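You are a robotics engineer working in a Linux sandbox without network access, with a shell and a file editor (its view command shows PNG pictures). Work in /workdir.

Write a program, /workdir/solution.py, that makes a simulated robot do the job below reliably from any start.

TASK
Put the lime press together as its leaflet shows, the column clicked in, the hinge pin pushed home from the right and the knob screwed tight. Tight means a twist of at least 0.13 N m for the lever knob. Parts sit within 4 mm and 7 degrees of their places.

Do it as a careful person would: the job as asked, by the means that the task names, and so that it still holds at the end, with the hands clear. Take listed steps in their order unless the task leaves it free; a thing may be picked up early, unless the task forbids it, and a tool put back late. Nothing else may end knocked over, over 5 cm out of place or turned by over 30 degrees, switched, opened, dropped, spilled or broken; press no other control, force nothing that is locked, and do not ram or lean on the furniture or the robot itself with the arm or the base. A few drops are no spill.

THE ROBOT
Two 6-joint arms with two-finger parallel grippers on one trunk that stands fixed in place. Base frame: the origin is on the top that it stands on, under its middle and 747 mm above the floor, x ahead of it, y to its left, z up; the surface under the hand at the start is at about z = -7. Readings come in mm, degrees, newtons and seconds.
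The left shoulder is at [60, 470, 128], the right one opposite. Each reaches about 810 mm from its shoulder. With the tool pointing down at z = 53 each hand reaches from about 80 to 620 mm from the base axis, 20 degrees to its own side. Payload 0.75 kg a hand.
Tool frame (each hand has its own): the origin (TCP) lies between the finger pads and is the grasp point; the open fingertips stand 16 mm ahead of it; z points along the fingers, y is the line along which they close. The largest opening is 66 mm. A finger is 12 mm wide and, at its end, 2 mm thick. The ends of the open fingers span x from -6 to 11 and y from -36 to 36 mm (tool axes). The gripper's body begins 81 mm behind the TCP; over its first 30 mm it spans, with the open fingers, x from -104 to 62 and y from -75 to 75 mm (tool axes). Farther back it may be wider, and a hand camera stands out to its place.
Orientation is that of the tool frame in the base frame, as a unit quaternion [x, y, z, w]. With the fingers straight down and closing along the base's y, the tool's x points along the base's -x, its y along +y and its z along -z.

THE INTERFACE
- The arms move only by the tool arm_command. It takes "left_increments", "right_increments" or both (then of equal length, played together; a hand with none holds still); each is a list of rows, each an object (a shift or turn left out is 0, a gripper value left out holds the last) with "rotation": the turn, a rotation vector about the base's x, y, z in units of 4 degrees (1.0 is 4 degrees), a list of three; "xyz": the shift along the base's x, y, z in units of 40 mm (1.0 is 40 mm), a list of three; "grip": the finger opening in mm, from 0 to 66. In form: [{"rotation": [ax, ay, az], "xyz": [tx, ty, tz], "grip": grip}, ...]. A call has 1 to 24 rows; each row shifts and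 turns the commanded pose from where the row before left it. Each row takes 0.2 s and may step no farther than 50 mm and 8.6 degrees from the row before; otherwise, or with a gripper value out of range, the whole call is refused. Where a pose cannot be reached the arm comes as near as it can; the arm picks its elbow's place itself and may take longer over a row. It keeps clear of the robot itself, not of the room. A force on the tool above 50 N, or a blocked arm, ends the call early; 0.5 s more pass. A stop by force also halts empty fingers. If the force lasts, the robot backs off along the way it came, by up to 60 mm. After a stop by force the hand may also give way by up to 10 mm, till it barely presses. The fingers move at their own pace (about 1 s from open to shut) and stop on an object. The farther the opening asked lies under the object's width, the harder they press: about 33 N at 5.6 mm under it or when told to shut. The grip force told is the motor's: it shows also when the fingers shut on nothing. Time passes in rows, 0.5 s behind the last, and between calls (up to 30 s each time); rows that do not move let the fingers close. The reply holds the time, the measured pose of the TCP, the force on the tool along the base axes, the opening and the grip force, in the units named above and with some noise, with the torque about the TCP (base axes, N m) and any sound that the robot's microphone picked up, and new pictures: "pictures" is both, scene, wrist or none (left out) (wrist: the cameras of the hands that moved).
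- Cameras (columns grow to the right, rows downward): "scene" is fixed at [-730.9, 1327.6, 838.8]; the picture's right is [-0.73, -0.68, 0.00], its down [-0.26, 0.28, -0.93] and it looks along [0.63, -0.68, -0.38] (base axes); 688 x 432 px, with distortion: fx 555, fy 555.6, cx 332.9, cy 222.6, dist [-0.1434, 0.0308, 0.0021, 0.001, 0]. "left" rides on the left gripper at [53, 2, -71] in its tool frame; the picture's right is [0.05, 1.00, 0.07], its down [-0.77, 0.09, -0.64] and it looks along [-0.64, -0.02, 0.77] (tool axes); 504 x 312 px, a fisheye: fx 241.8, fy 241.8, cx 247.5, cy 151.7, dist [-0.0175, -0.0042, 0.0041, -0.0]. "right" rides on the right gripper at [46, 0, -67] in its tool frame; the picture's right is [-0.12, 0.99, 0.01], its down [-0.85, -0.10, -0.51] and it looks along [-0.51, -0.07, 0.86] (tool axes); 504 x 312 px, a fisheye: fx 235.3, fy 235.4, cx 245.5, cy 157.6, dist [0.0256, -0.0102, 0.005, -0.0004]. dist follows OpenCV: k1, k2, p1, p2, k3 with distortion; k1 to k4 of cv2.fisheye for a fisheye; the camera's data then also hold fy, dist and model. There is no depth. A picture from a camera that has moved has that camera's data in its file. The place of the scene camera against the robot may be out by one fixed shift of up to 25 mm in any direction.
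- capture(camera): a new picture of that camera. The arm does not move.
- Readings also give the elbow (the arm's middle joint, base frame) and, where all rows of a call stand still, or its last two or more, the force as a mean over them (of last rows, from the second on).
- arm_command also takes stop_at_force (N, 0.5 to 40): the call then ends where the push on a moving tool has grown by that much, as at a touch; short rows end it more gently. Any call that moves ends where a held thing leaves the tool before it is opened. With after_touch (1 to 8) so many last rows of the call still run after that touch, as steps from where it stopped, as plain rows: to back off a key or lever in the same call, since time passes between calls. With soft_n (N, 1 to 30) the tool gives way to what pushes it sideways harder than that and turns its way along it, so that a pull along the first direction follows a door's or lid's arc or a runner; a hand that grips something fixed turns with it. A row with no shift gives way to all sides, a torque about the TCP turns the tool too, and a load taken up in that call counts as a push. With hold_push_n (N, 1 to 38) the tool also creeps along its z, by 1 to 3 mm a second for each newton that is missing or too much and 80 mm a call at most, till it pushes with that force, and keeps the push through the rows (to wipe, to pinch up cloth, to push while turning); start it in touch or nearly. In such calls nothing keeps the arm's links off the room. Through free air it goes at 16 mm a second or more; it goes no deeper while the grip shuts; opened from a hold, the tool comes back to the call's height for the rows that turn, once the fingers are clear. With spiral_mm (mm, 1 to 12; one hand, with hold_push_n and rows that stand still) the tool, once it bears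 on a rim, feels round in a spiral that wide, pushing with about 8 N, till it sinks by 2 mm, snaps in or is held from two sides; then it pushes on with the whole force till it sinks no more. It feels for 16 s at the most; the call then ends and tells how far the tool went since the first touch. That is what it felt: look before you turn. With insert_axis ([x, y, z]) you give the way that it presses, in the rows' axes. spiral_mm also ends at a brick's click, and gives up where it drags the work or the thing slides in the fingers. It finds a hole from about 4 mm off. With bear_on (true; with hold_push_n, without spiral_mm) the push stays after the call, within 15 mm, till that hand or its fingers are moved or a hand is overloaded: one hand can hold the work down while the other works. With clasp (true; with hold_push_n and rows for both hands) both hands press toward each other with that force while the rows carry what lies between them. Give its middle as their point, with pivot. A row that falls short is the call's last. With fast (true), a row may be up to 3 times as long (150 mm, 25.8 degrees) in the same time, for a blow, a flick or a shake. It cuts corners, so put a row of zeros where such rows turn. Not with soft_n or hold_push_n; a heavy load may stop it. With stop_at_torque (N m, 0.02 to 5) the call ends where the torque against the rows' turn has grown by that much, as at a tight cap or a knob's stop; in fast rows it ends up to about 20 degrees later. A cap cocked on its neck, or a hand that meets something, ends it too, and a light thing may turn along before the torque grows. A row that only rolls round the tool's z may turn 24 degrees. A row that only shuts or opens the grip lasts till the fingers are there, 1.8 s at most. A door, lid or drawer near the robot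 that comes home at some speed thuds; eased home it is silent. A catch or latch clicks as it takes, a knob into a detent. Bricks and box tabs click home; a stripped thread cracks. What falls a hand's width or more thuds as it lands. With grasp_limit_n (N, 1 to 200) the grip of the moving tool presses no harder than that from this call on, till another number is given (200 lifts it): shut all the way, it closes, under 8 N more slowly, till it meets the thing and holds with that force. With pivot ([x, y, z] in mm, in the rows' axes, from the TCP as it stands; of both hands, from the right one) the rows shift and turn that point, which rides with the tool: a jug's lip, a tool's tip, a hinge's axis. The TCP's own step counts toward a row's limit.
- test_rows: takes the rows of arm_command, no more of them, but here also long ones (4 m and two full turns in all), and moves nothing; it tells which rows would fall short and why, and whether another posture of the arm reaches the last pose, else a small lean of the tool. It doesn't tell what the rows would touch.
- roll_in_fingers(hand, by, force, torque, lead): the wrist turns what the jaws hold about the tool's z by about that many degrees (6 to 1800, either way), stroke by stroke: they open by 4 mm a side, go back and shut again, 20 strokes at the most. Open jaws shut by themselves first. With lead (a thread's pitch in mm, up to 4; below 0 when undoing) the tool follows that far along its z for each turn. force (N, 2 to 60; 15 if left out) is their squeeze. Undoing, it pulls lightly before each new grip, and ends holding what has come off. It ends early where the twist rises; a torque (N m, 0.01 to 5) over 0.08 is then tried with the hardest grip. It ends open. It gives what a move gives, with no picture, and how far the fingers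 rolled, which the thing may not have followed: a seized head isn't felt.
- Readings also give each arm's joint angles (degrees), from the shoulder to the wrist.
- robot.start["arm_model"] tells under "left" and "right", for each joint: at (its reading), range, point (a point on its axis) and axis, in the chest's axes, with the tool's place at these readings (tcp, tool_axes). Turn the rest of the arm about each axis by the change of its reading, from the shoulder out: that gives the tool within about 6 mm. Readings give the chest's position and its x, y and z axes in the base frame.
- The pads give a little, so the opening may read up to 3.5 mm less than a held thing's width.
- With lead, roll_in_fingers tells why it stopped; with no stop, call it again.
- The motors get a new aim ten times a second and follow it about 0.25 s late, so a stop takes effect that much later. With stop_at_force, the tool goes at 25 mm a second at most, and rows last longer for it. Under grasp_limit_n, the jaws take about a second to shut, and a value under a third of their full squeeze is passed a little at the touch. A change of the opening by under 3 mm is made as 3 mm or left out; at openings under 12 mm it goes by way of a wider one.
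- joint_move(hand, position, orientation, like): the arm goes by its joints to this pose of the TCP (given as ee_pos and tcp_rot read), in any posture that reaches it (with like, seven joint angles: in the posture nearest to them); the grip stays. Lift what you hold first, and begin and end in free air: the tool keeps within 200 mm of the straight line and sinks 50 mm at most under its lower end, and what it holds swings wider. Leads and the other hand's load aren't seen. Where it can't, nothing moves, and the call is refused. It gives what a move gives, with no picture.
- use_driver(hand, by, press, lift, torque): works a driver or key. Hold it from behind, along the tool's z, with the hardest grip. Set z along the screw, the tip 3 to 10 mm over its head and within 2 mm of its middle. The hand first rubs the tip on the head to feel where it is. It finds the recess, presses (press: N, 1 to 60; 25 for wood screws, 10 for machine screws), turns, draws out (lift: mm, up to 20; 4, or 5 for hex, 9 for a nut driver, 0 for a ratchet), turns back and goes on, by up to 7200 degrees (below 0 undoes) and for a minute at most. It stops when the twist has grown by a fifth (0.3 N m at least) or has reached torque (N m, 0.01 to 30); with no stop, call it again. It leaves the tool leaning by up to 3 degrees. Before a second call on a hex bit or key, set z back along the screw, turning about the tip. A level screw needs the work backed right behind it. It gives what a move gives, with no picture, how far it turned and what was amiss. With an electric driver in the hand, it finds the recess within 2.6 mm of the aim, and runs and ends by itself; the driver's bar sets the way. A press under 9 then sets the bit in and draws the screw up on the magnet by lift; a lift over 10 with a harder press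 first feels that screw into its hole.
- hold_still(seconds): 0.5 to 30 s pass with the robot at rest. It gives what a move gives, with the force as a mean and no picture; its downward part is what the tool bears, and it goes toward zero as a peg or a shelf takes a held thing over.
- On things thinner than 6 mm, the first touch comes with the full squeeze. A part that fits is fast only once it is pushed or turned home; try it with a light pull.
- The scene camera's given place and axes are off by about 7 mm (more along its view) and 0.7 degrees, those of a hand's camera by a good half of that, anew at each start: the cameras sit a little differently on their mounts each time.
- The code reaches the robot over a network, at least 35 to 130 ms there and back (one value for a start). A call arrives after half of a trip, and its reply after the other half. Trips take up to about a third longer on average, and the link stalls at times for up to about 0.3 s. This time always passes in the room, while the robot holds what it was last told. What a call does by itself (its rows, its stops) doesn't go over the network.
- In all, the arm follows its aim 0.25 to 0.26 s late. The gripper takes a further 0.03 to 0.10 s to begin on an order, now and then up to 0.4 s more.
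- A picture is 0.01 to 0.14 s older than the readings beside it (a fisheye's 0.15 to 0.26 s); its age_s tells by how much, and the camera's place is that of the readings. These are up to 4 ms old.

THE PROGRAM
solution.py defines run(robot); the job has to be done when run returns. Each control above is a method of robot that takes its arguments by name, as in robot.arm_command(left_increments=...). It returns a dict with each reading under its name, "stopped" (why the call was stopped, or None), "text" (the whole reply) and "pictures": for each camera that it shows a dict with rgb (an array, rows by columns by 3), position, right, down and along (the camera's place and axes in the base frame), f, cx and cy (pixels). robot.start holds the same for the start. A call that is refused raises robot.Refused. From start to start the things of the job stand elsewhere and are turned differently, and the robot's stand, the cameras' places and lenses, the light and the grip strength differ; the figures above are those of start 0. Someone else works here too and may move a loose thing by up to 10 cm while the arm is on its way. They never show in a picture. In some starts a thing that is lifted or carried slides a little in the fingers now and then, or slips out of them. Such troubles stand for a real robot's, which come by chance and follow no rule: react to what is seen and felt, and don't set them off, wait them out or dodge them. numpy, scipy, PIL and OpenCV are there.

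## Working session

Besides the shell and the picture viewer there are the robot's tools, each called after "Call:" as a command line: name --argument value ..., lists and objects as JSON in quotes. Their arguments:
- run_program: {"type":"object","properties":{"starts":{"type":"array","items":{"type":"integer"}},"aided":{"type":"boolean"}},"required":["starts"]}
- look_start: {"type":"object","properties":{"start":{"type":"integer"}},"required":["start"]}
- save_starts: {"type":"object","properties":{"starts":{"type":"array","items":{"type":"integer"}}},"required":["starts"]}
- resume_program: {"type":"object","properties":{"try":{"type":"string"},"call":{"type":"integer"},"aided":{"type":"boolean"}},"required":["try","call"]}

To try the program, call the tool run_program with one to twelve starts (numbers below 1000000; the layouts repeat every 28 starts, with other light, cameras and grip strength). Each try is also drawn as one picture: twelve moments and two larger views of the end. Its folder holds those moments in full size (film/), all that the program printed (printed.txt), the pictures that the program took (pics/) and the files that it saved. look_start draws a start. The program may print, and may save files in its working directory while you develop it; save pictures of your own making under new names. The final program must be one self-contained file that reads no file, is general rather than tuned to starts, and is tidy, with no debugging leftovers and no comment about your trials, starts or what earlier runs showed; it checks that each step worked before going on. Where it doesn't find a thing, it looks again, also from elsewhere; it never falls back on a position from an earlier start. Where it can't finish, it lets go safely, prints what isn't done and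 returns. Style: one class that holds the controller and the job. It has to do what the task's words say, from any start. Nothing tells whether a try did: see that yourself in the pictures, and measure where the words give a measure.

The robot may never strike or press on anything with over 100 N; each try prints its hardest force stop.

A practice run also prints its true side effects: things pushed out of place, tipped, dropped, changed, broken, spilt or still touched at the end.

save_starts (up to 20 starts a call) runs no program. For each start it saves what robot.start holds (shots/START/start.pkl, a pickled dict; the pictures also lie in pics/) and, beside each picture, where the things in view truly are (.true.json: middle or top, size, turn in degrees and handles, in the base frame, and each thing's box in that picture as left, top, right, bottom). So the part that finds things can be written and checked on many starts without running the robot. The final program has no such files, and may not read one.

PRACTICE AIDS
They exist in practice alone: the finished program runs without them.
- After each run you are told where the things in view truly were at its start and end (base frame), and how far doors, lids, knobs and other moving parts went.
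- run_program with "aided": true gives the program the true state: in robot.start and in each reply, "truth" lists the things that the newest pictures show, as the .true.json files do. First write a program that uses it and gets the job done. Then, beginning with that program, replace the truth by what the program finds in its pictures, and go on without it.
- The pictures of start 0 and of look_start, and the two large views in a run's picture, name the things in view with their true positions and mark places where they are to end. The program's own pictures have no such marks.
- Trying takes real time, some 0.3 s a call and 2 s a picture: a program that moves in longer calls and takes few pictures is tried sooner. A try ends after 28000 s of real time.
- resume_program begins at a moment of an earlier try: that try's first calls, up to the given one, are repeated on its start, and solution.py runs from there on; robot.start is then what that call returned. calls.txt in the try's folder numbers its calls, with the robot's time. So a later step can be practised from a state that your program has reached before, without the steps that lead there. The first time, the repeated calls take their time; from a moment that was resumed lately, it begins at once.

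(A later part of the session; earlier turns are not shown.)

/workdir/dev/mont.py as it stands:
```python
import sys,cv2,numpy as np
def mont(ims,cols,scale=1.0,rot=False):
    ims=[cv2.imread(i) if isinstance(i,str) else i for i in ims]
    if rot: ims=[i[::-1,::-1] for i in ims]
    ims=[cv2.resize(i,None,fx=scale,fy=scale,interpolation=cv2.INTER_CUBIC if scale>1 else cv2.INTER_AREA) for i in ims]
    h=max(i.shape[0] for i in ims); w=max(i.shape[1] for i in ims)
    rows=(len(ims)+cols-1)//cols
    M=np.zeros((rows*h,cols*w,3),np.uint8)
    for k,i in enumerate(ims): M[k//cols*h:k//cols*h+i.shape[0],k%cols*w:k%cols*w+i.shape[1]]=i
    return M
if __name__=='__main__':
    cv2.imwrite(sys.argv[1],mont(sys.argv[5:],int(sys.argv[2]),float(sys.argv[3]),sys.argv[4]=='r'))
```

```bash
cd /workdir && sed -n 1,290p src/p_handling.py
```

```text
    # ------------------------------------------------------------ measuring from close by

    def hands(self):
        return [body_of(hand_shape(round(self.opening(hand))), self.tool(hand)) for hand in HANDS]

    def measure(self, views, spreads, blurs):
        """Fits the named things to the views, as the first view's hand sees them, and returns the fitted copies.

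        The name "press" stands for all that has been put together so far, but for what has play in the hinge.
        """
        bodies, named = [], list(spreads)
        for name, spread in spreads.items():
            known = self.things["base" if name == "press" else name]
            shape, pose, about = known.shape, known.pose, None
            if name == "press":
                rigid = [part for part in self.done if part not in HINGED]
                shape, named = press_shape(tuple(rigid), self.scale), named + rigid
            elif known.hand:
                about, pinch = self.tool(known.hand) @ shift(*PAD), known.pinch.tool @ shift(*PAD)
                pose = about @ from_six(to_six(inverse(about) @ pose @ pinch) * (1, 0, 1, 0, 1, 0)) @ inverse(pinch)
            bodies.append(body_of(shape, pose, np.array(spread), about, known.hand))
        others = [body for name, body in self.things.items() if name not in named]
        self.fitted = fit(views, bodies, others + self.hands(), blurs, views[0].hand)
        return bodies

    def adopt(self, name, pose):
        if name == "press":
            move = pose @ inverse(self.things["base"].pose)
            for part in self.done:
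                self.things[part].pose = move @ self.things[part].pose if part in HINGED else pose @ self.in_press(part)
        else:
            body = self.things[name]
            body.pose = pose
            if body.hand:
                body.grip = inverse(self.tool(body.hand)) @ pose

    def refit(self, views, spreads, blurs=(6, 3, 1.5)):
        found = self.measure(views, spreads, blurs)
        for name, body in zip(spreads, found):
            self.adopt(name, body.pose)
        return found[0]

    def watch_post(self, hand, point, sight, reserved=(), distances=(40, 70, 110, 160)):
        """A posture in which the hand sees the point along about this heading, clear of the reserved clouds."""
        other, options = OTHER[hand], []
        cloud = np.concatenate([self.obstacles(hand), *(points.T for points in reserved)], axis=1)
        screens = [body for body in (self.hands()[HANDS.index(other)], self.load(other)) if body]
        screens = np.concatenate([apply(body.pose, body.shape.faces) for body in screens])
        for way, tilt, distance in itertools.product(range(0, 360, 15), (0, 15, 30, 45), distances):
            focus = TIP + distance * turn("y", -20)[:3, 2]
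            q = joints_for(hand, shift(*point) @ turn("z", way) @ turn("y", -tilt) @ DOWN @ shift(*-focus), 8)
            cost = strain(q) + 8 * np.sin(np.radians(way - sight)) ** 2 + distance / 40 + abs(tilt - 35) / 15
            options.append((cost, way, q))
        for cost, way, q in sorted(options, key=lambda option: option[0]):
            if cost < np.inf and arm_room(hand, q, OPEN, cloud, self.table) > 28:
                if not hidden(screens, (forward(hand, q) @ self.mount[hand])[:3, 3], point[None] - 20 * UP)[0]:
                    return Record(hand=hand, posture=q, sight=way)
        return Record(hand=hand, posture=PARKED[hand], sight=sight)

    def view_from(self, post):
        self.travel(post.hand, post.posture)
        return self.look(post.hand)

    def confirm(self, views, name, spread, guesses=(), least=CLEAR):
        """Fits a thing to the views, if need be from other guesses too.  Returns whether it is plainly there."""
        before = self.things["base" if name == "press" else name].pose
        best = self.refit(views, {name: spread})
        bar = best.support + 0.06
        for guess in (before, *guesses):
            if best.support < PLAINLY:
                self.adopt(name, guess)
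                other = self.refit(views, {name: spread}, (12, 6, 3, 1.5))
                if other.support > bar:
                    best, bar = other, other.support
        self.adopt(name, best.pose if best.support > least else before)
        return best.support > least

    def find_in_hand(self, name, views=None):
        """Measures how the held part lies in the fingers, in which it may have slid or swung."""
        body = self.things[name]
        views, pad = views or [self.look(body.hand)], self.tool(body.hand) @ shift(*PAD)
        slips = [shift(z=7), *(turn("y", angle) for angle in (12, -12, 26, -26))]
        return self.confirm(views, name, IN_HAND, [pad @ slip @ inverse(pad) @ body.pose for slip in slips])

    def find_guide(self, name, views):
        """Measures what a part is fitted to: the press, or the lever, which may swing aside on it."""
        if GUIDES[name][0] != "lever":
            return self.confirm(views, "press", ON_TABLE)
        return self.confirm(views, "lever", AT_REST, [self.seat("lever") @ turn("z", swing) for swing in (0, 4, -4)])

    def find_on_guide(self, name, views, least=CLEAR):
        """Looks for a part all along its way into its seat."""
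        before, outs = self.things[name].pose, np.arange(0, self.depth(name), 6 + self.depth(name) / 25)
        guesses = [shift(*-out * self.way_in(name)) @ self.seat(name) for out in outs]
        if self.confirm(views, name, LOOSE, guesses, least) and self.in_line(name):
            return True
        self.adopt(name, before)
        return False

    def find_again(self, name):
        """Looks for a part round its last place and then all over the table, and makes sure of it from close by."""
        body = self.things[name]
        last, middle = body.pose, at_height(flat(apply(body.pose, body.shape.core)), self.table)
        for swing in (None, 4, -6):
            if swing is None:
                area = flat(middle) + 250 * np.array([-1 - 1j, 1 + 1j])
                views = [self.view_from(self.watch_post(hand, middle, sight, distances=(170, 230)))
                         for hand in HANDS for sight in (30, 90, 150)]
            else:
                area, views = WORK_AREA, self.survey(swing)
            found = [*self.sightings(name, views, area), *self.sightings(name, views, area, tipped=True)]
            for other in sorted(found, key=lambda other: -other.merit - 0.1 * (other.pose[2, 2] > 0.9))[:3]:
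                body.pose = other.pose
                if other.support > SURE and self.confirm(self.close_views(name), name, AT_REST, least=BEYOND_DOUBT):
                    return
            body.pose = last
        raise RuntimeError(f"the {name} is nowhere to be seen")

    def close_views(self, name):
        middle = apply(self.things[name].pose, self.shape(name).middle)
        hand = min(HANDS, key=lambda arm: norm(middle - SHOULDER[arm]))
        self.travel(OTHER[hand], PARKED[OTHER[hand]])
        post = self.watch_post(hand, middle, heading(middle - SHOULDER[hand]), distances=(70, 110, 160))
        return [self.view_from(post), self.view_from(self.watch_post(hand, middle, post.sight + 90))]

    def press_views(self, hands):
        middle = apply(self.things["base"].pose, press_shape(tuple(self.done), self.scale).middle)
        return [self.view_from(self.watch_post(hand, middle, sight, distances=(120, 170, 230)))
                for hand, sight in zip(hands, (135, 45))]

    # ------------------------------------------------------------ taking and leaving

    def grasp(self, name, way):
        """Looks at a part from just above it, goes down and shuts the fingers on it."""
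        hand, body = way.hand, self.things[name]
        body.pose = way.start
        self.failed_grips.append(body.pose @ way.grip.tool)
        self.travel(OTHER[hand], PARKED[OTHER[hand]])
        self.travel(hand, joints_for(hand, body.pose @ way.grip.tool @ shift(z=-BACK_OFF)), OPEN)
        if not self.confirm([self.look(hand)], name, AT_REST):
            raise RuntimeError(f"the {name} isn't where it was")
        tool = body.pose @ way.grip.tool
        self.set_grip(hand, way.grip.opening)
        if self.advance(hand, tool, tool[:3, 2], step=12, patience=20) < 4:
            self.note_lead(hand)
            self.set_grip(hand, 0, grasp_limit_n=200)
        if not -4 < self.opening(hand) - way.grip.width < 2.5:
            self.let_go(hand)
            raise RuntimeError(f"the fingers have missed the {name}")
        body.hand, body.pinch, self.failed_grips = hand, way.grip, []
        self.adopt(name, body.pose)

    def take(self, name, way):
        self.grasp(name, way)
        start = self.tool(way.hand)
        if not self.in_line(name):
            self.glide(way.hand, shift(z=LIFT + 15 * (name == "column")) @ start)
        elif not self.threaded(name):
            self.withdraw(name, self.depth(name) + 22, 6)
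        if not self.find_in_hand(name):
            if not self.in_line(name):
                self.advance(way.hand, start, -UP, step=10)
                self.let_go(way.hand)
            raise RuntimeError(f"the {name} hasn't come along")

    def open_fingers(self, hand):
        self.relax(hand)
        if self.load(hand):
            self.load(hand).hand = None
        self.set_grip(hand, self.opening(hand) + 8)

    def let_go(self, hand):
        self.open_fingers(hand)
        self.glide(hand, self.tool(hand) @ shift(z=-BACK_OFF))
        self.set_grip(hand, OPEN)

    def put_down(self, name, goal):
        """Stands the held part on the table."""
        body = self.things[name]
        hand, tool = body.hand, goal @ inverse(body.grip)
        self.travel(hand, joints_for(hand, shift(z=LIFT) @ tool))
        self.find_in_hand(name)
        tool = goal @ inverse(body.grip)
        self.advance(hand, shift(z=4) @ tool, -UP, body.pose[:3, 3], 18)
        self.advance(hand, shift(z=-7) @ tool, -UP, body.pose[:3, 3], 2, 4)
        self.let_go(hand)
        if not self.confirm([self.look(hand)], name, AT_REST, [goal]):
            raise RuntimeError(f"the {name} hasn't stayed where it was put")

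    def slide_base(self, path):
        """Slides the base, which is too heavy to lift, along the path, with a new grip wherever that is needed."""
        cloud, body = self.obstacles(without=["base"]), self.things["base"]

        def stretch(way):
            postures = (joints_for(way.hand, pose @ way.grip.tool @ shift(z=back), 5)
                        for pose in path for back in (0, -BACK_OFF))
            return len(list(itertools.takewhile(
                lambda q: strain(q) < 4 and arm_room(way.hand, q, OPEN, cloud, self.table) > 16, postures))) // 2

        for _ in range(6):
            options = [(stretch(way), way) for way in self.ways("base", body.pose, cloud)[:24]]
            count, way = max(options, key=lambda option: option[0], default=(0, None))
            if count < 2 or norm(step_between(body.pose, path[-1]) * (1, 1, 0, 0, 0, 2)) < 11:
                return
            self.grasp("base", way)
            stations = np.array([step_between(body.pose, pose) for pose in path[:count]]) * (1, 1, 0, 0, 0, 1)
            stations[:, 5], start = np.unwrap(stations[:, 5], period=360), body.pose
            stations = np.repeat(stations, [2] * (count - 1) + [4], axis=0)
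            for station in ndimage.uniform_filter1d(stations, 4, axis=0, mode="nearest"):
                self.drag(way.hand, stepped(start, station) @ inverse(body.grip))
            self.let_go(way.hand)
            body.pose = self.on_table(body.pose)
            self.confirm([self.look(way.hand)], "press", ON_TABLE)
            path = [body.pose, *path[min(count, len(path) - 1):]]

    def drag(self, hand, goal):
        """Pulls up to the goal in short steps, so that what sticks doesn't jump far when it comes loose."""
        way = step_between(self.tool(hand), goal) * (1, 1, 0, 0, 0, 1.7)
        for _ in range(14):
            here = self.tool(hand)
            miss = step_between(here, goal) * (1, 1, 0.5, 0.3, 0.3, 1)
            size = max(norm(miss[:3]), 1.3 * norm(miss[3:]))
            if size < 5 or miss @ unit(way) < 2:
                return
            if self.nudge(hand, stepped(here, miss * min(0.9, 6 / size))):
                break
        raise RuntimeError("the base doesn't slide")

    # ------------------------------------------------------------ fitting parts together

    def way_in(self, name):
        return self.seat(name)[:3, 0] if name == "pin" else -self.seat(name)[:3, 2]

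    def depth(self, name):
        return self.scale * GUIDES[name][1]

    def nose(self, name, pose=None):
        return apply(self.things[name].pose if pose is None else pose, self.scale * np.array(NOSES.get(name, (0, 0, 0))))

    def tool_for(self, name, out):
        """The tool's pose that holds a part this far out of its seat."""
        body = self.things[name]
        return shift(*-out * self.way_in(name)) @ self.seat(name) @ body.spin @ inverse(body.grip)

    def feed(self, name, out, step, patience, aside=(0, 0, 0), **options):
        """Feeds the held part toward its seat till it is that far out of it.  Returns how far short it ended."""
        return self.advance(self.things[name].hand, shift(*aside) @ self.tool_for(name, out), self.way_in(name),
                            self.nose(name), step, patience, **options)

    def off_seat(self, name):
        """How far a part is out of its seat along the way in, how far beside that line, and by what angle."""
        pose, seat, way = self.things[name].pose, self.seat(name), self.way_in(name)
        miss = self.nose(name, seat) - self.nose(name)
        angle = min(norm(to_six(inverse(seat @ spin) @ pose)[3:]) for spin in symmetries(name, self.scale, 3))
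        return miss @ way, norm(np.cross(miss, way)), angle

    def in_line(self, name):
        """Whether a part is on its way into its seat."""
        out, aside, _ = self.off_seat(name)
        return GUIDES[name][0] in self.done and -12 < out < self.depth(name) + 30 and aside < 15

    def threaded(self, name):
        """Whether a part is so far in or on its guide that it stays there."""
        out, aside, angle = self.off_seat(name)
        return -6 < out < (0.92 if name == "pin" else 0.7) * self.depth(name) and aside < 5 and angle < 12

    def sweep(self, name):
        """Points on the arm and its load on their way to the seat."""
        body = self.things[name]
        tools = [self.tool_for(name, out) for out in (self.depth(name), SHORT.get(name, 0))]
        postures = [joints_for(body.hand, tool) for tool in (*tools, tools[1] @ shift(z=-BACK_OFF))]
        return ([arm_cloud(body.hand, q) for q in postures if q is not None]
                + [apply(tool @ body.grip, body.shape.cloud) for tool in tools])

    def side_post(self, name, earlier=None):
        """A post for the other hand to watch a held part meet its guide, or a second one out of the part's way."""
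        mouth = self.nose(name, self.seat(name)) - min(self.depth(name), self.off_seat(name)[0]) * self.way_in(name)
        sight = earlier.sight + 90 if earlier else heading(self.things["base"].pose[:2, 0])
        return self.watch_post(OTHER[self.things[name].hand], mouth, sight, self.sweep(name)[:None if earlier else 1])

    def line_up(self, name):
        """Holds a part just before its guide."""
        hand, depth = self.things[name].hand, self.depth(name)
        self.travel(hand, joints_for(hand, self.tool_for(name, depth + 22)))
        self.find_in_hand(name)
        if not self.find_guide(name, [self.look(hand), self.view_from(self.side_post(name))]):
            raise RuntimeError(f"the {GUIDES[name][0]} isn't where it was")
        self.glide(hand, self.tool_for(name, depth + 16))
        self.feed(name, depth + 10, 4, 10)
        self.compare(name)
```

```bash
cd /workdir && sed -n 290,540p src/p_handling.py
```

```text
        self.compare(name)
        self.note_lead(hand)

    def compare(self, name):
        """Measures a held part against its guide from three sides."""
        post = self.side_post(name)
        views = [self.look(self.things[name].hand), self.view_from(post), self.view_from(self.side_post(name, post))]
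        if not self.find_in_hand(name, views):
            raise RuntimeError(f"the {name} doesn't show in the fingers")
        guide = GUIDES[name][0]
        self.refit(views, {name: IN_HAND, guide if guide in HINGED else "press": ON_TABLE}, (6, 3, 2))
        self.refit(views, {name: IN_HAND, guide: IN_PLAY}, (2, 1, 0.7))

    def enter(self, name):
        """Feeds the held part past the ledges of its guide.  Where it catches, it feels round or tries anew."""
        hand, way, along = self.things[name].hand, self.way_in(name), self.things["base"].pose[:3, 0]
        guide, axes = self.things[GUIDES[name][0]], np.array([along, np.cross(way, along)])
        ledge, *close = LEDGES[name]
        past = self.depth(name) - self.scale * ledge - 2
        for attempt, peck in enumerate(PECKS):
            self.feed(name, past - 2.5, 1.5, 3.5, peck @ axes)
            if self.off_seat(name)[0] > past and attempt % 2 and name != "knob":
                self.feel_round(hand, way)
                self.compare(name)
                self.feed(name, past - 2.5, 1.5, 3.5, steer=0.2)
            if self.off_seat(name)[0] <= past:
                felt = axes @ step_between(self.tool_for(name, 0), self.tool(hand))[:3] * close
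                guide.pose = shift(*felt @ axes) @ guide.pose
                return
            self.ease_back(name)
        raise RuntimeError(f"the {name} catches on the {GUIDES[name][0]}")

    def withdraw(self, name, out, step):
        """Draws the held part straight back till it is that far out of its seat."""
        hand, back = self.things[name].hand, -self.way_in(name)
        self.relax(hand)
        goal = shift(*(out - self.off_seat(name)[0]) * back) @ self.tool(hand)
        self.advance(hand, goal, back, step=step, patience=14, steer=0.5)

    def ease_back(self, name):
        """Frees a part that has caught, measures it anew, and takes a run-up."""
        self.withdraw(name, self.off_seat(name)[0] + 6, 2.5)
        self.compare(name)
        if self.feed(name, self.off_seat(name)[0] - 2, 1.5, 10, steer=0.5) < 1:
            self.note_lead(self.things[name].hand)

    def lower(self, name):
        """Takes the held part down its guide till it bears on its seat.  Where it jams, it is eased back first."""
        steer = 0.2 if self.depth(name) > 27 else 1.0
        for step in (6, 3, 3, 2):
            self.feed(name, 14, step, 9, steer=steer)
            self.feed(name, -4, 2, 4, steer=steer)
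            if self.off_seat(name)[0] < 2.5 + SHORT.get(name, 0):
                return
            self.ease_back(name)
        if not self.threaded(name):
            raise RuntimeError(f"the {name} jams on the {GUIDES[name][0]}")

    def inspect(self, name, hand):
        """Makes sure that a part that the hand has left sits in its seat."""
        left, middle = self.things[name].pose, apply(self.seat(name), self.shape(name).core)
        post = self.watch_post(OTHER[hand], middle, heading(self.things["base"].pose[:2, 1]), distances=(70, 110, 160))
        views = [self.look(hand), self.view_from(post)]
        self.find_guide(name, views)
        self.adopt(name, self.seat(name))
        if not self.confirm(views, name, IN_SEAT, [left, shift(z=7) @ self.seat(name)]):
            raise RuntimeError(f"the {name} doesn't show in its place")
        out, aside, angle = self.off_seat(name)
        if abs(out) > 3.5 or aside > 3.5 or angle > 5:
            raise RuntimeError(f"the {name} is off its seat")

    # ------------------------------------------------------------ the column, the pin and the knob

    def click_column(self):
        """Presses the column straight down, harder and harder, till it snaps in."""
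        hand = self.things["column"].hand
        start = self.tool(hand)
        for _ in range(20):
            here = self.tool(hand)
            if self.clicked or self.reply[hand + "_force"][2] > 44:
                break
            upright = stepped(here, step_between(here, start) * (0.5, 0.5, 0, 0.6, 0.6, 0.6))
            if self.nudge(hand, upright, press=self.pressing(hand, -2.5 * UP, self.nose("column"))):
                break
        self.wait(1)
        if not self.clicked:
            raise RuntimeError("the column doesn't click in")

    def start_pin(self):
        """Brings the pin's tip into the lever's hole, under the eyes of both cameras."""
        hand, depth, post = self.things["pin"].hand, self.depth("pin"), self.side_post("pin")
        for _ in range(5):
            for out, step in ((depth + 3, 2), (depth - 4, 1.5)):
                self.feed("pin", out, step, 6)
                views = [self.look(hand), self.view_from(post)]
                self.refit(views, {"press": ON_TABLE, "lever": AT_REST, "pin": IN_HAND}, (4, 2, 1))
            out, aside, _ = self.off_seat("pin")
            if out < depth - 1.8 and aside < 2.5:
                return
            self.withdraw("pin", depth + 7, 2.5)
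        raise RuntimeError("the pin doesn't find its hole")

    def back_press(self, hand):
        """Sets the shut fingers against the head's collar across from the pin, where they leave the lever free."""
        way, options = self.way_in("pin"), []
        cloud = np.concatenate([self.obstacles(hand, ["head", "column", "pin"]), self.sweep("pin")[1].T], axis=1)
        spot = self.things["head"].pose @ shift(*self.scale * np.array([0, -14.75, 22]))
        for side, tilt, roll in itertools.product(range(15, 166, 25), (45, 60, 72, 82), range(0, 360, 45)):
            slant = turn("z", side) @ turn("y", -tilt) @ DOWN @ turn("z", roll)
            tool = spot @ slant @ shift(*-TIP)
            q = joints_for(hand, tool, 8)
            if slant[1, 2] > 0.45 and strain(q) < 12:
                squeeze = max(12 - arm_room(hand, q, 0, cloud, self.table), 0) / 2
                options.append((strain(q) + squeeze ** 2 - 3 * slant[1, 2] - slant[2, 0], tool))
        if not options:
            raise RuntimeError("no hand can back the press")
        tool = min(options, key=lambda option: option[0])[1]
        self.set_grip(hand, 0)
        self.travel(hand, joints_for(hand, shift(*18 * way) @ tool))
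        self.advance(hand, shift(*2 * way) @ tool, -way, step=4, patience=10)
        self.note_lead(hand)

    def drive_pin(self):
        """Twists the tight pin half way through the hinge under a push, which the other hand answers.

        The lever follows the pin, so the pin is also what holds the lever's hole in line with the column's.
        """
        hand, way, nose = self.things["pin"].hand, self.way_in("pin"), shift(*self.nose("pin"))
        other, needed, depths = OTHER[hand], self.off_seat("pin")[0] - 0.5 * self.depth("pin"), [0.0, 0.0]
        in_line = shift(*step_between(self.seat("pin"), self.things["base"].pose @ self.in_press("pin"))[:3])
        starts = {arm: self.tool(arm) for arm in HANDS}

        def went(arm):
            return (apply(self.tool(arm), PAD) - apply(starts[arm], PAD)) @ way

        def lag(arm):
            return norm(forward(arm, self.aim[arm])[:3, 3] - self.reply[arm + "_ee_pos"])

        for count, angle in enumerate((0, 5, 10, 5, 0, -5, -10, -5) * 20):
            twisted = in_line @ nose @ from_six(np.r_[0, 0, 0, angle * way]) @ inverse(nose) @ starts[hand]
            ahead = went(hand) + depths[-1] - depths[-2] - in_line[:3, 3] @ way
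            stopped = self.nudge(hand, shift(*ahead * way) @ twisted)
            for arm, force in ((other, -0.7), (hand, 0.8)) if count < 10 and max(map(lag, HANDS)) < 45 else ():
                harder = self.pressing(arm, force * way, apply(self.tool(arm), PAD))
                stopped = stopped or self.command(arm, [self.aim[arm] + harder])
            depths.append(went(hand) - went(other))
            stalled = count > 40 and depths[-1] - depths[-33] < 0.7
            if stopped or stalled or abs(went(other)) > 12 or depths[-1] > needed:
                break
        for share in (1 / 5, 1 / 4, 1 / 3, 1 / 2, 1):
            for arm in HANDS:
                at_ease = read_joints(self.reply, arm) + self.lead[arm]
                self.command(arm, [self.aim[arm] + share * (at_ease - self.aim[arm])])
        self.glide(other, shift(*25 * way) @ self.tool(other))

    def pinch_pin(self):
        """Squeezes the pin home between two fingertips, which stay above the hole that it comes out of."""
        lever, head, rise = self.things["lever"], self.scale * PIN_HEAD, self.scale * 5.8
        home = head + 2 * self.scale * CHEEK_Y
        for _ in range(5):
            grips = [shift(z=self.scale * HINGE_Z) @ turn("y", tilt) @ turn("z", side) @ DOWN @ shift(*-TIP - rise * UP)
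                     for tilt in range(-45, 46, 15) for side in (0, 180)]
            tools = [lever.pose @ shift(y=(head + self.off_seat("pin")[0]) / 2) @ grip for grip in grips]
            cloud = self.obstacles(without=["pin"])
            (_, index), hand = min(((easiest(hand, tools, UP, OPEN, cloud, self.table), hand) for hand in HANDS),
                                   key=lambda option: option[0][0])
            if index is None:
                break
            self.travel(OTHER[hand], PARKED[OTHER[hand]])
            self.travel(hand, joints_for(hand, tools[index] @ shift(z=-25)), OPEN)
            views = [self.look(hand)]
            self.refit(views, {"lever": ON_TABLE})
            if not self.find_on_guide("pin", views) or home + self.off_seat("pin")[0] > OPEN - 4:
                raise RuntimeError("the pin hasn't gone in")
            tool = lever.pose @ shift(y=(head + self.off_seat("pin")[0]) / 2 - 1) @ grips[index]
            self.advance(hand, tool, tool[:3, 2], step=5)
            self.set_grip(hand, 0, grasp_limit_n=200)
            self.wait(3)
            excess = self.opening(hand) - home
            self.let_go(hand)
            if excess > -1.5:
                self.adopt("pin", self.seat("pin") @ shift(-excess))
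            if abs(excess) < 1.5:
                return
            rise += 1.5 * np.sign(excess)
        raise RuntimeError("the pin isn't home")

    def roll(self, hand, angle, pace):
        """Rolls the wrist to this angle, and returns the twist that the fingers then give."""
        aim = self.aim[hand]
        self.command(hand, list(np.linspace(aim, np.r_[aim[:5], angle], int(2 + abs(angle - aim[5]) / pace))[1:]))
        return -self.tool(hand)[:3, 2] @ self.reply[hand + "_torque"]

    def stroke(self, hand, angles, squeeze, enough):
        """Takes the knob anew and turns it through the wrist's angles.  Returns the twists, up to one that is enough."""
        knob, twists = self.things["knob"], []
        self.set_grip(hand, knob.pinch.width + 16)
        self.roll(hand, angles[0], 23)
        for _ in range(2):
            self.refit([self.look(hand)], {"knob": (3, 3, 1.5, 0.1, 0.1, 0.1)})
            here = self.tool(hand)
            goal = knob.pose @ turn("z", heading(-here[:3, 0] @ knob.pose[:3, :3])) @ knob.pinch.tool
            if norm(step_between(here, goal)[:3]) < 2:
                break
            self.nudge(hand, goal)
        self.set_grip(hand, 0, grasp_limit_n=squeeze)
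        self.nudge(hand, shift(z=-1) @ self.tool(hand))
        for angle in angles[1:]:
            twists.append(self.roll(hand, angle, 11))
            if twists[-1] > enough:
                break
        self.roll(hand, self.aim[hand][5] - max(twists[-1], 0) / JOINT_STIFFNESS[5], 11)
        return twists

    def screw_knob(self, hand):
        """Runs the knob down with a grip so light that it slips before the press turns, and tightens it."""
        self.travel(OTHER[hand], PARKED[OTHER[hand]])
        self.set_grip(hand, 0, grasp_limit_n=10)
        self.roll(hand, 165, 11)
        self.open_fingers(hand)
        self.adopt("knob", shift(z=self.off_seat("knob")[0]) @ self.seat("knob"))
        squeeze = 20
        for count in range(14):
            if self.stroke(hand, np.linspace(-165, 165, 7), 10, 0.1)[-1] > 0.1 or count > 8:
                twists = self.stroke(hand, np.arange(0, 25, 2), squeeze, 3 * TIGHT)
                if max(twists) > 3 * TIGHT or sorted(twists)[-3] > 1.8 * TIGHT:
                    return
                squeeze += 5
        raise RuntimeError("the knob doesn't get tight")

    def straighten_lever(self, hand):
        """Takes the lever, which the twist has swung aside, back to the middle of its play by the knob."""
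        self.set_grip(hand, 0, grasp_limit_n=8)
        for _ in range(3):
            views = self.press_views([OTHER[hand]] * 2)
            if self.confirm(views, "press", ON_TABLE) and self.find_guide("knob", views):
                across = self.things["base"].pose[:3, 1]
                back = -self.scale * STUD_X * (self.things["lever"].pose[:3, 0] @ across) * across
                if norm(back) < 2.5:
                    return
                self.advance(hand, shift(*back) @ self.tool(hand), unit(back), step=2, patience=12)
                self.note_lead(hand)
```

```bash
cd /workdir && cat src/m_control.py src/o_planning.py
```

```text
# ---------------------------------------------------------------- the controller and the job

OPEN = 66.0
# The share of a shape's edges that has to be borne out from afar, from close by, after a mishap, and to end a search.
SURE, CLEAR, BEYOND_DOUBT, PLAINLY = 0.35, 0.4, 0.5, 0.6
LIFT = 40.0
TIGHT = 0.13
ATTEMPTS = 6
# The cost of putting a part down once more; it is high for those that tip easily.
DETOUR = {**dict.fromkeys(SEATS, 4.0), "column": 30.0, "funnel": 12.0, "lever": 10.0, "pin": 6.0}
# By how much a fit may shift and turn a thing.
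IN_HAND, AT_REST, IN_SEAT = (1.5, 0.25, 1.5, 0.2, 3, 0.2), (3, 3, 1, 1, 1, 3), (1, 1, 1.5, 1, 1, 1)
ON_TABLE, IN_PLAY, LOOSE = (3, 3, 1, 0.1, 0.1, 1.5), (1.5, 1.5, 1, 0.4, 0.4, 0.5), (3, 3, 3, 3, 3, 3)
PECKS = ((0, 0), (0, 0), (0.8, 0), (-0.8, 0), (0, 0), (0, 1), (0, -1), (1.4, 0), (-1.4, 0))
JOINT_PLAY = np.array([0.12, 0.75, 0.3, 0.15, 0.25, 0.15])
# In N m for a degree.
JOINT_STIFFNESS = np.array([0.8, 5, 4.2, 0.9, 0.75, 0.18])
JOINT_SAG = np.array([0, 0.5, 0, 0, 0.4, 0])
PARKED = {"left": np.array([-15.0, -35, 100, 0, 90, 0]), "right": np.array([10.0, -35, 100, 0, 90, 0])}
SURVEY = {
    "left": [(-10, 15, 55, 0, 115, 65), (-70, 15, 75, 45, 75, 105), (-70, -5, 95, 40, 65, 110),
             (-80, -15, 95, 25, 110, 25), (-70, 0, 85, -15, 90, -95), (-25, 5, 75, -30, 100, -75),
             (-15, -25, 110, -50, 85, -115)],
    "right": [(60, 5, 70, 5, 115, 25), (35, 15, 75, 50, 55, 100), (5, -25, 110, 35, 105, 75),
              (70, -45, 115, 15, 100, 90), (45, -35, 115, -10, 115, 20), (0, -20, 95, -10, 110, -105),
              (40, -15, 105, -20, 60, -120), (70, 5, 70, -25, 85, -120)]}


class PressBuilder:
    """Drives the robot through the job.  A step that can't go on raises RuntimeError."""

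    def __init__(self, robot):
        self.robot, self.reply, self.clicked = robot, robot.start, False
        self.aim = {hand: read_joints(self.reply, hand) for hand in HANDS}
        self.slack = {hand: np.zeros(6) for hand in HANDS}
        self.lead = {hand: np.zeros(6) for hand in HANDS}
        self.mount = {hand: inverse(read_tool(self.reply, hand)) @ camera_pose(self.reply["pictures"][hand])
                      for hand in HANDS}
        self.errors = np.zeros(24)
        self.table, self.scale = 190.0, 1.0
        self.things, self.clutter, self.done = {}, np.zeros((0, 3)), ["base"]
        self.failed_grips = []

    # ------------------------------------------------------------ readings

    def joints(self, hand):
        return read_joints(self.reply, hand) + self.errors[ERROR_SLOT[hand]][:6]

    def tool(self, hand):
        return forward(hand, self.joints(hand))

    def opening(self, hand):
        return self.reply[hand + "_opening"]

    def load(self, hand):
        return next((body for body in self.things.values() if body.hand == hand), None)

    def obstacles(self, hand=None, without=()):
        """Points on everything in the way; with a hand, its load is left out and the other arm is included."""
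        clouds = [apply(body.pose, body.shape.cloud) for name, body in self.things.items()
                  if name not in without and (hand is None or body.hand != hand)]
        if hand:
            clouds.append(arm_cloud(OTHER[hand], self.joints(OTHER[hand])))
        return np.ascontiguousarray(np.concatenate([fixture_cloud(), self.clutter, *clouds]).T)

    # ------------------------------------------------------------ moving

    def take_reply(self, reply):
        self.reply, sound = reply, str(reply.get("heard"))
        self.clicked = "snap" in sound or "click" in sound or (self.clicked and "pop" not in sound)
        for name, body in self.things.items():
            if body.hand:
                body.pose = self.tool(body.hand) @ body.grip
                if self.opening(body.hand) < 0.85 * body.pinch.width - 4:
                    self.aim[body.hand], body.hand = read_joints(reply, body.hand), None
                    raise RuntimeError(f"the {name} has slipped out of the fingers")

    def command(self, hand, aims, grip=None, **options):
        """Aims the arm at these postures, one in each row.  Returns why it stopped early, or None."""
        for first in range(0, len(aims), 24):
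            rows = self.rows(hand, aims[first:first + 24])
            if grip is not None and not first:
                rows[0]["grip"] = float(np.clip(grip, 0, OPEN))
            self.take_reply(self.robot.arm_command(**{hand + "_increments": rows}, **options))
            if self.reply["stopped"]:
                self.aim[hand], self.lead[hand] = read_joints(self.reply, hand), -JOINT_SAG
                return self.reply["stopped"]
        return None

    def rows(self, hand, aims):
        """Takes the aim through these postures, and returns the rows that do so."""
        rows = []
        for aim in aims:
            step = step_between(forward(hand, self.aim[hand]), forward(hand, aim))
            rows.append({"xyz": (step[:3] / 40).tolist(), "rotation": (step[3:] / 4).tolist()})
            self.slack[hand] = np.clip(self.slack[hand] + aim - self.aim[hand], -JOINT_PLAY, JOINT_PLAY)
            self.aim[hand] = aim
        return rows

    def travel(self, hand, goal, grip=None):
        """Takes the arm to a posture on a path that keeps clear of everything."""
        if goal is None:
            raise RuntimeError(f"the {hand} arm can't reach its place")
        if joint_distance(self.joints(hand), goal) < 15 and grip is None:
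            return
        cloud, load = self.obstacles(hand), self.load(hand)
        opening = max(self.opening(hand), grip or 0)

        def room(q):
            own = arm_room(hand, q, opening, cloud, self.table)
            return min(own, part_room(load.shape, forward(hand, q) @ load.grip, cloud, self.table)) if load else own

        start = self.joints(hand)
        route = find_route(hand, start, goal, room, 26) or find_route(hand, start, goal, room, 14)
        if not route:
            raise RuntimeError(f"the {hand} arm has no free path")
        aims = [q - self.errors[ERROR_SLOT[hand]][:6] - JOINT_SAG for q in route]
        aims[0] = self.aim[hand] = np.clip(self.aim[hand], aims[0] - JOINT_PLAY - 0.6, aims[0] + JOINT_PLAY + 0.6)
        stopped = self.command(hand, paced(hand, aims, 36 if load else 47) + aims[-1:], grip)
        if stopped:
            raise RuntimeError(f"the {hand} arm was stopped: {stopped}")
        self.note_lead(hand)

    def nudge(self, hand, tool, pace=10.0, press=0.0):
        """Shifts the aim by as much as the tool lies off this pose, and by the press, taking up the joints' play."""
        posture = joints_for(hand, tool)
        if posture is None:
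            raise RuntimeError(f"the {hand} arm can't reach its place")
        change = posture - self.joints(hand) + press
        take_up = (np.sign(change) * JOINT_PLAY - self.slack[hand]) * np.minimum(np.abs(change) / 0.15, 0.8)
        start = self.aim[hand] + take_up
        return self.command(hand, paced(hand, [start, start + change], pace))

    def pressing(self, hand, force, point):
        """The change of aim that makes the soft arm press with this force at the point."""
        wrench = np.r_[np.degrees(force), np.cross(point - self.tool(hand)[:3, 3], force)] / 1000
        return wrench @ jacobian(hand, self.joints(hand)) / JOINT_STIFFNESS

    def glide(self, hand, goal):
        """Moves the tool straight to near the goal."""
        here = self.tool(hand)
        step = step_between(here, goal)
        for share in np.linspace(0, 1, int(2 + norm(step[:3]) / 50))[1:]:
            if self.nudge(hand, stepped(here, share * step), 14):
                raise RuntimeError(f"the {hand} arm was stopped: {self.reply['stopped']}")

    def advance(self, hand, goal, way, point=None, step=3.0, patience=6.0, steer=1.0):
        """Feeds the tool along the way to the goal, and steers the point that it carries onto its line.

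        Gives up when the aim has run ahead by the patience, in mm.  Returns how far short of the goal it ended.
        """
        offset = np.eye(4) if point is None else shift(*apply(inverse(self.tool(hand)), point))
        lag = 0.0
        while True:
            here = self.tool(hand) @ offset
            miss = step_between(here, goal @ offset)
            left = miss[:3] @ way
            if left < 1 or lag > patience or (lag and -way @ self.reply[hand + "_force"] > 15):
                return left
            ahead, aside = min(step, 0.7 * left + 0.4), miss[:3] - left * way
            wish = np.r_[ahead * way + steer * aside * np.clip(norm(aside), 0.5, 0.9),
                         miss[3:] * np.clip(norm(miss[3:]), 0.6, 0.9)]
            if self.nudge(hand, stepped(here, wish) @ inverse(offset)):
                return left
            went = ((self.tool(hand) @ offset)[:3, 3] - here[:3, 3]) @ way
            lag = max(lag + ahead - 1.6 * max(went, 0), 0.0)

    def feel_round(self, hand, way):
        """Lets the tool seek a hole in a spiral."""
        if not self.command(hand, [self.aim[hand]] * 2, hold_push_n=3, spiral_mm=3, insert_axis=way.tolist()):
            self.aim[hand] = read_joints(self.reply, hand) + self.lead[hand]
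        self.relax(hand)

    def relax(self, hand):
        """Takes the aim back to where the arm is, so that it no longer presses on anything."""
        self.command(hand, paced(hand, [self.aim[hand], read_joints(self.reply, hand) + self.lead[hand]], 12))
        self.slack[hand] = np.zeros(6)

    def note_lead(self, hand):
        """Notes how far the aim leads the arm while that touches nothing."""
        self.lead[hand] = self.aim[hand] - self.slack[hand] - read_joints(self.reply, hand)

    def wait(self, seconds):
        self.take_reply(self.robot.hold_still(seconds=seconds))

    def set_grip(self, hand, opening, **options):
        self.command(hand, [self.aim[hand]] * 3, opening, **options)

    # ------------------------------------------------------------ planning

    def in_press(self, name):
        return in_press(name, self.scale)

    def seat(self, name):
        """Where a part belongs, going by the part that guides it."""
        guide = GUIDES[name][0]
        return self.things[guide].pose @ inverse(self.in_press(guide)) @ self.in_press(name)

    def reach(self, hand, name, pose, grip, cloud, seated=False, limit=np.inf):
        """The cost of taking or leaving a part at a pose with a grip, and the part's turn that suits this best."""
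        way = -pose[:3, 0] if seated and name == "pin" else UP
        if seated and name == "pin" and way[1] * np.sign(SHOULDER[hand][1]) < -0.15:
            return np.inf, None  # The arm that backs the press would have to cross this one.
        short = SHORT.get(name, 0) * seated
        lift = self.scale * GUIDES[name][1] + 22 - short if seated else LIFT + 15 * (name == "column")
        poses = [pose @ spin for spin in symmetries(name, self.scale)]
        for failed in () if seated else self.failed_grips:
            poses = [pose for pose in poses if np.abs((pose @ grip.tool - failed) / (0.3, 0.3, 0.3, 25)).max() > 1]
        tools = [shift(*short * way) @ pose @ grip.tool for pose in poses]
        opening = min(grip.width + 6, OPEN) if seated else grip.opening
        cost, index = easiest(hand, tools, lift * way, opening, cloud, self.table, limit, name == "head")
        return cost, None if index is None else poses[index]

    def ways(self, name, pose, cloud, seated=False):
        """The hands and grips that can take a part from a pose or leave it there, the easiest first."""
        ways = []
        for hand, grip in itertools.product(HANDS, grips_for(name, self.scale)):
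            if not seated or grip.cost < SHIFT_ONLY:
                cost, turned = self.reach(hand, name, pose, grip, cloud, seated)
                if turned is not None:
                    ways.append(Record(hand=hand, grip=grip, start=turned, cost=cost + grip.cost))
        return sorted(ways, key=lambda way: way.cost)

    def best_move(self, name, ways, goal, cloud, seated=False, limit=np.inf):
        """The best of the ways to take a part that also bring it to the goal, or None."""
        best = None
        for way in ways:
            if way.cost < limit and (not seated or way.grip.cost < SHIFT_ONLY):
                cost, turned = self.reach(way.hand, name, goal, way.grip, cloud, seated, limit - way.cost)
                if turned is not None:
                    limit = way.cost + cost
                    best = Record(**{**vars(way), "cost": limit, "spin": inverse(goal) @ turned, "goal": turned})
        return best

    def press_before(self, name, base):
        """Points on the press, as far as it is built before this part, and on what stays round it."""
        earlier = ["base", *SEATS][:list(SEATS).index(name) + 1]
        clouds = [apply(base @ self.in_press(other), self.shape(other).cloud).T for other in earlier]
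        return np.concatenate([self.obstacles(without=["base", *SEATS]), *clouds], axis=1)

    def site_for_press(self):
        """A path for the base to where both arms can work on the press, and the parts that lie in its way."""
        loose = [name for name in SEATS if name != "column"]
        fixed = self.obstacles(without=["base", *loose]).T
        clouds = [apply(self.things[name].pose, self.shape(name).cloud) for name in loose]
        routes = slides(self.things["base"], [fixed[fixed[:, 2] < self.table + 100], *clouds])
        ways = {name: self.ways(name, self.things[name].pose, self.after(name)) for name in SEATS}
        effort = routes.steps / 6 + 2 * (routes.steps > 0) + 999 * (routes.met & 1)
        effort += sum(DETOUR[name] * (routes.met >> bit & 1) for bit, name in enumerate(loose, 1))
        effort += (np.maximum(210 - np.abs(routes.origins), 0) / 30) ** 2
        stretch = 0
        for hand, ahead, easy in (("left", BOWL_X, 560), ("left", 0, 540), ("right", 0, 490), ("right", STUD_X, 430)):
            reach = np.abs(routes.origins + ahead * routes.turns - flat(SHOULDER[hand]))
            stretch += (np.maximum(reach - easy, 0) / 40) ** 2
        sites = []
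        for node in np.argsort(effort + stretch)[:4000]:
            if len(sites) < 36 and effort[node] < 99 and all(
                    np.hypot(abs(routes.origins[node] - routes.origins[site.node]) / 55,
                             abs(routes.turns[node] - routes.turns[site.node]) / 0.33) > 1 for site in sites):
                site = Record(node=node, path=[], cost=effort[node],
                              blocking=[name for bit, name in enumerate(loose, 1) if routes.met[node] >> bit & 1])
                while node >= 0:
                    site.path.insert(0, shift(*at_height(routes.origins[node], self.table))
                                     @ turn("z", np.angle(routes.turns[node], deg=True)))
                    node = routes.before[node]
                self.rate_site(site, ways, min((other.cost for other in sites), default=np.inf))
                sites.append(site)
        return min(sites, key=lambda site: site.cost)

    def after(self, name):
        """Points on what still lies about when it is this part's turn."""
        return self.obstacles(without=["base", *SEATS][:list(SEATS).index(name) + 2])

    def rate_site(self, site, ways, limit):
        """Adds the cost of fitting the parts at a site, and notes those that the press would hem in."""
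        base = site.path[-1]
        for name in SEATS:
            if site.cost < limit:
                site.cost += self.fitting_cost(name, base, None if name in site.blocking else ways[name])
        for name in SEATS:
            if site.cost < limit and ways[name] and name not in site.blocking:
                cloud = np.concatenate([self.after(name), *(self.press_before(name, base @ turn("z", off))
                                                            for off in (-5, 5))], axis=1)
                cramped = self.ways(name, self.things[name].pose, cloud)
                if not cramped or cramped[0].cost > ways[name][0].cost + DETOUR[name]:
                    site.blocking.append(name)
                    site.cost += DETOUR[name]

    def fitting_cost(self, name, base, ways):
        """How hard it is to fit a part to a press at this pose: in one of these ways, or else by a detour."""
        seat, cloud = base @ self.in_press(name), self.press_before(name, base)
        any_way = [Record(hand=hand, grip=grip, cost=grip.cost) for grip in grips_for(name, self.scale) for hand in HANDS]
        best = self.best_move(name, any_way, seat, cloud, True)
        if not best or ways is None:
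            return best.cost if best else 100
        direct = self.best_move(name, ways, seat, cloud, True, best.cost + DETOUR[name])
        return direct.cost if direct else best.cost + DETOUR[name]

    def move_aside(self, name, base, path=()):
        """The best move that stands a part off the path, where it can be taken for a press at this pose."""
        cloud = np.concatenate([self.obstacles(without=[name]),
                                *(apply(pose, self.shape("base").cloud[::3]).T for pose in path[::-3])], axis=1)
        body = self.things[name]
        if body.hand:
            taking = [Record(hand=body.hand, grip=Record(**{**vars(body.pinch), "tool": inverse(body.grip)}), cost=0)]
        else:
            taking = self.ways(name, body.pose, self.obstacles(without=[name]))
        seating = self.ways(name, base @ self.in_press(name), self.press_before(name, base), True)
        taking, seating = ([way for hand in HANDS for way in [way for way in ways if way.hand == hand][:6]]
                           for ways in (taking, seating))
        here, best, limit = flat(self.things[name].pose[:3, 3]), None, np.inf
        for place in sorted(lattice(120 - 480j, 560 + 330j, 30).ravel(), key=lambda place: abs(place - here)):
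            for yaw in range(0, 360, 360 if name in ROUND else 30) if taking and seating else ():
                toll = abs(place - here) / 200
                if toll + min(way.cost for way in taking) + min(way.cost for way in seating) > limit - 0.5:
                    break
                goal = shift(*at_height(place, self.table)) @ turn("z", yaw) @ resting_poses(name, self.scale)[0]
                room = part_room(self.shape(name), goal, cloud)
                toll += (FAR - room) / 12
                onward = room > 18 and self.best_move(name, seating, goal, cloud, limit=limit - toll)
                move = onward and self.best_move(name, taking, goal, cloud, limit=limit - toll - onward.cost)
                if move:
                    best, limit = move, toll + onward.cost + move.cost
                    best.onward = onward.cost
        return best
```

```bash
cd /workdir && sed -n 120,192p src/c_parts.py; cat dev/lib.py | head -40; cat dev/sm dev/lg; cat dev/ed.py
```

```text
    return Record(corners=corners, planes=np.dstack([normals, -(normals @ corners.transpose(0, 2, 1)).max(axis=2)]))


@functools.cache
def arm_cells(opening):
    """The fingers, the rail, the camera, the bracket, the wrist and the two links, each in its link's frame."""
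    hand = [*finger_pieces(opening), box(-28, 28, -75, 75, -106, -72), box(28, 66, -18, 18, -92, -62),
            box(-117, -28, -25, 25, -145, -88), box(-32, 32, -45, 45, -222, -106)]
    upper_arm = piece((-25, 25, -45, 45, 0), (-25, 85, -45, 45, 325))
    cells = cells_of([*hand, box(-25, 25, -40, 40, -FOREARM, 0), upper_arm])
    cells.links = [5] * len(hand) + [3, 1]
    return cells


def cloud_of(faces, spacing):
    """Points all over the faces, about that far apart."""
    points = []
    for corners in faces:
        a, b, c = np.roll(corners, -np.argmin(norm(corners - np.roll(corners, -1, axis=0))), axis=0)
        edge = np.linspace(a, b, int(2 + 1.5 * norm(b - a) / spacing))
        points.append(np.linspace(edge, c, int(2 + 1.5 * norm(c - a) / spacing)).reshape(-1, 3))
    points = np.concatenate([faces.reshape(-1, 3), *points])
    return points[np.unique(np.floor(points / spacing) @ (1e8, 1e4, 1), return_index=True)[1]]


@functools.lru_cache(maxsize=32)
def part_shape(name, scale):
    shape = shape_of(solids()[name], scale)
    bounds = [scale * np.c_[solid.faces.min(axis=(0, 1)), solid.faces.max(axis=(0, 1))] for solid in solids()[name]]
    shape.cells, shape.core = cells_of([box(*bound.ravel()) for bound in bounds]), bounds[0].mean(axis=1)
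    shape.cloud = cloud_of(shape.faces, 14 if name == "leaflet" else 5.5)
    return shape


def in_press(name, scale):
    return pose_of(scale * SEATS[name][:3, 3], SEATS[name][:3, :3]) if name in SEATS else np.eye(4)


@functools.lru_cache(maxsize=2)
def press_shape(names, scale):
    return shape_of([moved(in_press(name, scale), part_shape(name, scale)) for name in names])


def symmetries(name, scale, step=15):
    """The turns that leave a part as it is."""
    if name == "pin":
        axis = shift(z=scale * PIN_RADIUS)
        return [axis @ turn("x", angle) @ inverse(axis) for angle in range(0, 360, step)]
    turns = [turn("z", angle) for angle in range(0, 360, step if name in ROUND else 180 if name == "column" else 360)]
    if name == "spring":
        turns += [shift(z=part_shape(name, scale).high[2]) @ DOWN @ spin for spin in turns]
    return turns


@functools.cache
def resting_poses(name, scale):
    """The ways in which a part can lie with its core over the origin, the upright one first."""
    shape = part_shape(name, scale)
    volumes = np.linalg.det(shape.faces)
    corners = shape.faces.reshape(-1, 3) - volumes @ shape.faces.sum(axis=1) / (4 * volumes.sum())
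    hull, downs = ConvexHull(corners), [-UP]
    turns = np.array(symmetries(name, scale))[:, :3, :3]
    for k in np.argsort(-hull.equations[:, 3]):
        down = hull.equations[k, :3]
        bears = np.linalg.lstsq(corners[hull.simplices[k]].T, down, rcond=None)[0].min() > -1e-6
        low = hull.equations[k, 3] > -32 * scale
        if bears and low and angle_between((turns @ down)[:, None], np.array(downs)).min() > 30:
            downs.append(down)
    rests = []
    for down in downs:
        tipped = pose_of((0, 0, 0), Rotation.align_vectors([-UP], [down])[0].as_matrix())
        rests.append(shift(*-apply(tipped, shape.core)[:2], -apply(tipped, shape.faces)[..., 2].min()) @ tipped)
    return [shift(*-shape.core[:2]), *rests[1:]]
import pickle,sys,glob,time,os
sys.path.insert(0,'/workdir/dev')
os.environ.setdefault('OPENBLAS_NUM_THREADS','1')
import linecache
_src=''.join(open(_f).read() for _f in sorted(glob.glob('/workdir/src/*.py')));linecache.cache['SRC']=(len(_src),None,_src.splitlines(True),'SRC');exec(compile(_src,'SRC','exec'))
from mont import mont
np.set_printoptions(precision=2,suppress=True,linewidth=200)
NAMES={'lime press base':'base','steel juice cup':'cup','funnel holder':'holder','press funnel':'funnel','strainer cone':'cone','return spring':'spring','press head':'head','press lever':'lever','hinge pin':'pin','press column':'column','lever knob':'knob','press parts rack':'rack'}
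def rawview(s,pose):
    p=s['pic'];img=channels(p['rgb'])
    dark=(cv2.GaussianBlur(p['rgb'].max(2),(0,0),2)<62).astype(np.uint8)&(img[...,1]<img[...,0]*1.2+3);dark=cv2.morphologyEx(dark,cv2.MORPH_OPEN,np.ones((5,5)));n,lab,st,_=cv2.connectedComponentsWithStats(dark)
    bad=np.isin(lab,[i for i in range(1,n) if st[i,4]>3000]);bad[[0,-1]]=1;bad[:,[0,-1]]=1
    return Record(hand=s['cam'],lens=lens_of(p),pose=pose,image=img,rgb=p['rgb'],clear=1-cv2.dilate(bad.astype(np.uint8),np.ones((9,9))),grain=5.,tag=s['tag'])
def load11():
    S=sum([pickle.load(open(f'/workdir/runs/{d}/log.pkl','rb'))['shots'] for d in ['005_start11','006_start11']],[])
    C=pickle.load(open('/workdir/dev/cal11.pkl','rb'))[0][0][1]
    return S,[rawview(s,c) for s,c in zip(S,C)]
def overlay(v,bodies,centre=None,half=None,n=480,blockers=(),draw=True):
    if centre is None: x0=y0=0;k=n/504;size=(n,int(312*k))
    else:
        c=project(v,np.array(centre,float));h=half*v.lens.focal[0]/norm(centre-v.pose[:3,3]);x0,y0=c-h;k=n/(2*h);size=(n,n)
    im=cv2.warpAffine(np.ascontiguousarray(v.rgb[...,::-1]),np.array([[k,0,-k*x0],[0,k,-k*y0]]),size,flags=cv2.INTER_CUBIC)
    for i,b in enumerate(bodies if draw else []):
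        e=visible_edges(v,b,[*bodies,*blockers])
        for s in (e.spots-[x0,y0])*k: cv2.circle(im,(int(s[0]*16),int(s[1]*16)),14,[(255,0,255),(0,0,255),(255,255,0),(0,255,255),(255,80,0)][i%5],-1,cv2.LINE_AA,4)
    return np.ascontiguousarray(im[::-1,::-1])
def plane(v,F,xr,yr,k=6,grid=10):
    x=np.arange(xr[0],xr[1],1/k);y=np.arange(yr[1],yr[0],-1/k);W=apply(F,np.stack(np.broadcast_arrays(x[None],y[:,None],0),-1))
    im=sample(np.ascontiguousarray(v.rgb[...,::-1]),project(v,W),cv2.INTER_CUBIC)
    for gx in range(int(np.ceil(xr[0]/grid))*grid,xr[1],grid):
        cv2.putText(im,str(gx),(int((gx-xr[0])*k)-6,10),0,.35,(255,255,255))
        for gy in range(int(np.ceil(yr[0]/grid))*grid,yr[1],grid):
            cv2.drawMarker(im,(int((gx-xr[0])*k),int((yr[1]-gy)*k)),(255,0,255),0,4)
            cv2.putText(im,str(gy),(0,int((yr[1]-gy)*k)+3),0,.35,(255,255,255))
    return im
import json
def from_pics(d,start):
    st=pickle.load(open(f'/workdir/shots/{start}/start.pkl','rb'));S=[]
    for f in sorted(glob.glob(d+'/pics/*.json'))[3:]:
        p=json.load(open(f));h=f.split('_')[-1][:-5]
#!/bin/bash
# summary of runs
for d in /workdir/runs/${1}*; do echo "$(basename $d): $(grep -E '^scale|^site|!!|## fitted|STOPPED|HEARD|== end' $d/log.txt | sed 's/^[0-9]* ## fitted \(...\)[a-z]* /\1/;s/Trying again, as//;s/STOPPED stopped in row [0-9]* (\(.\)[a-z]* hand):/STOP\1/;s/; the commanded.*//;s/ and bears again.*//;s/  */ /g;s/\[ /[/g;s/\(\.[0-9]\)[0-9]/\1/g' | cut -c1-${2:-110} | tr '\n' '|')"; done
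#!/bin/bash
# lg RUN [from to]
d=$(ls -d /workdir/runs/${1} /workdir/runs/${1}* 2>/dev/null | if [ -d "/workdir/runs/${1}" ] && [ -n "$1" ]; then head -1; else tail -1; fi)
sed 's/  */ /g;s/\[ /[/g;s/ \]/]/g;s/np.float64//g;s/-0\. /0 /g;s/-0\.\]/0]/g;s/\([0-9]\)\. /\1 /g;s/\([0-9]\)\.\]/\1]/g;s/\([[ -]\)0\./\1./g' $d/log.txt | awk -v a=${2:-0} -v b=${3:-99999} '{if ($1 ~ /^[0-9]+$/) n=$1; if (n+0>=a && n+0<=b && ($1!="==" || $2=="end")) print}' | head -${H:-70}
def sub(f,a,b,n=1):
    f='/workdir/src/'+f;s=open(f).read();assert a in s,(f,a);assert n!=1 or s.count(a)==1,('many',a);open(f,'w').write(s.replace(a,b))
def between(f,a,b,new):
    f='/workdir/src/'+f;s=open(f).read();i=s.index(a);j=s.index(b,i+1) if b else len(s);open(f,'w').write(s[:i]+new+s[j:])
def redef(f,new):
    """replace the def whose name starts new"""
    import re
    new=new.strip('\n');head=re.search(r'^( *)def (\w+)\(',new,re.M);ind=head.group(1)
    f='/workdir/src/'+f;L=open(f).read().split('\n');i=next(k for k,l in enumerate(L) if l.startswith(head.group(0)))
    j=next((k for k in range(i+1,len(L)) if L[k].strip() and len(L[k])-len(L[k].lstrip())<=len(ind)),len(L))
    while not L[j-1].strip(): j-=1
    open(f,'w').write('\n'.join(L[:i]+new.split('\n')+L[j:]))
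```

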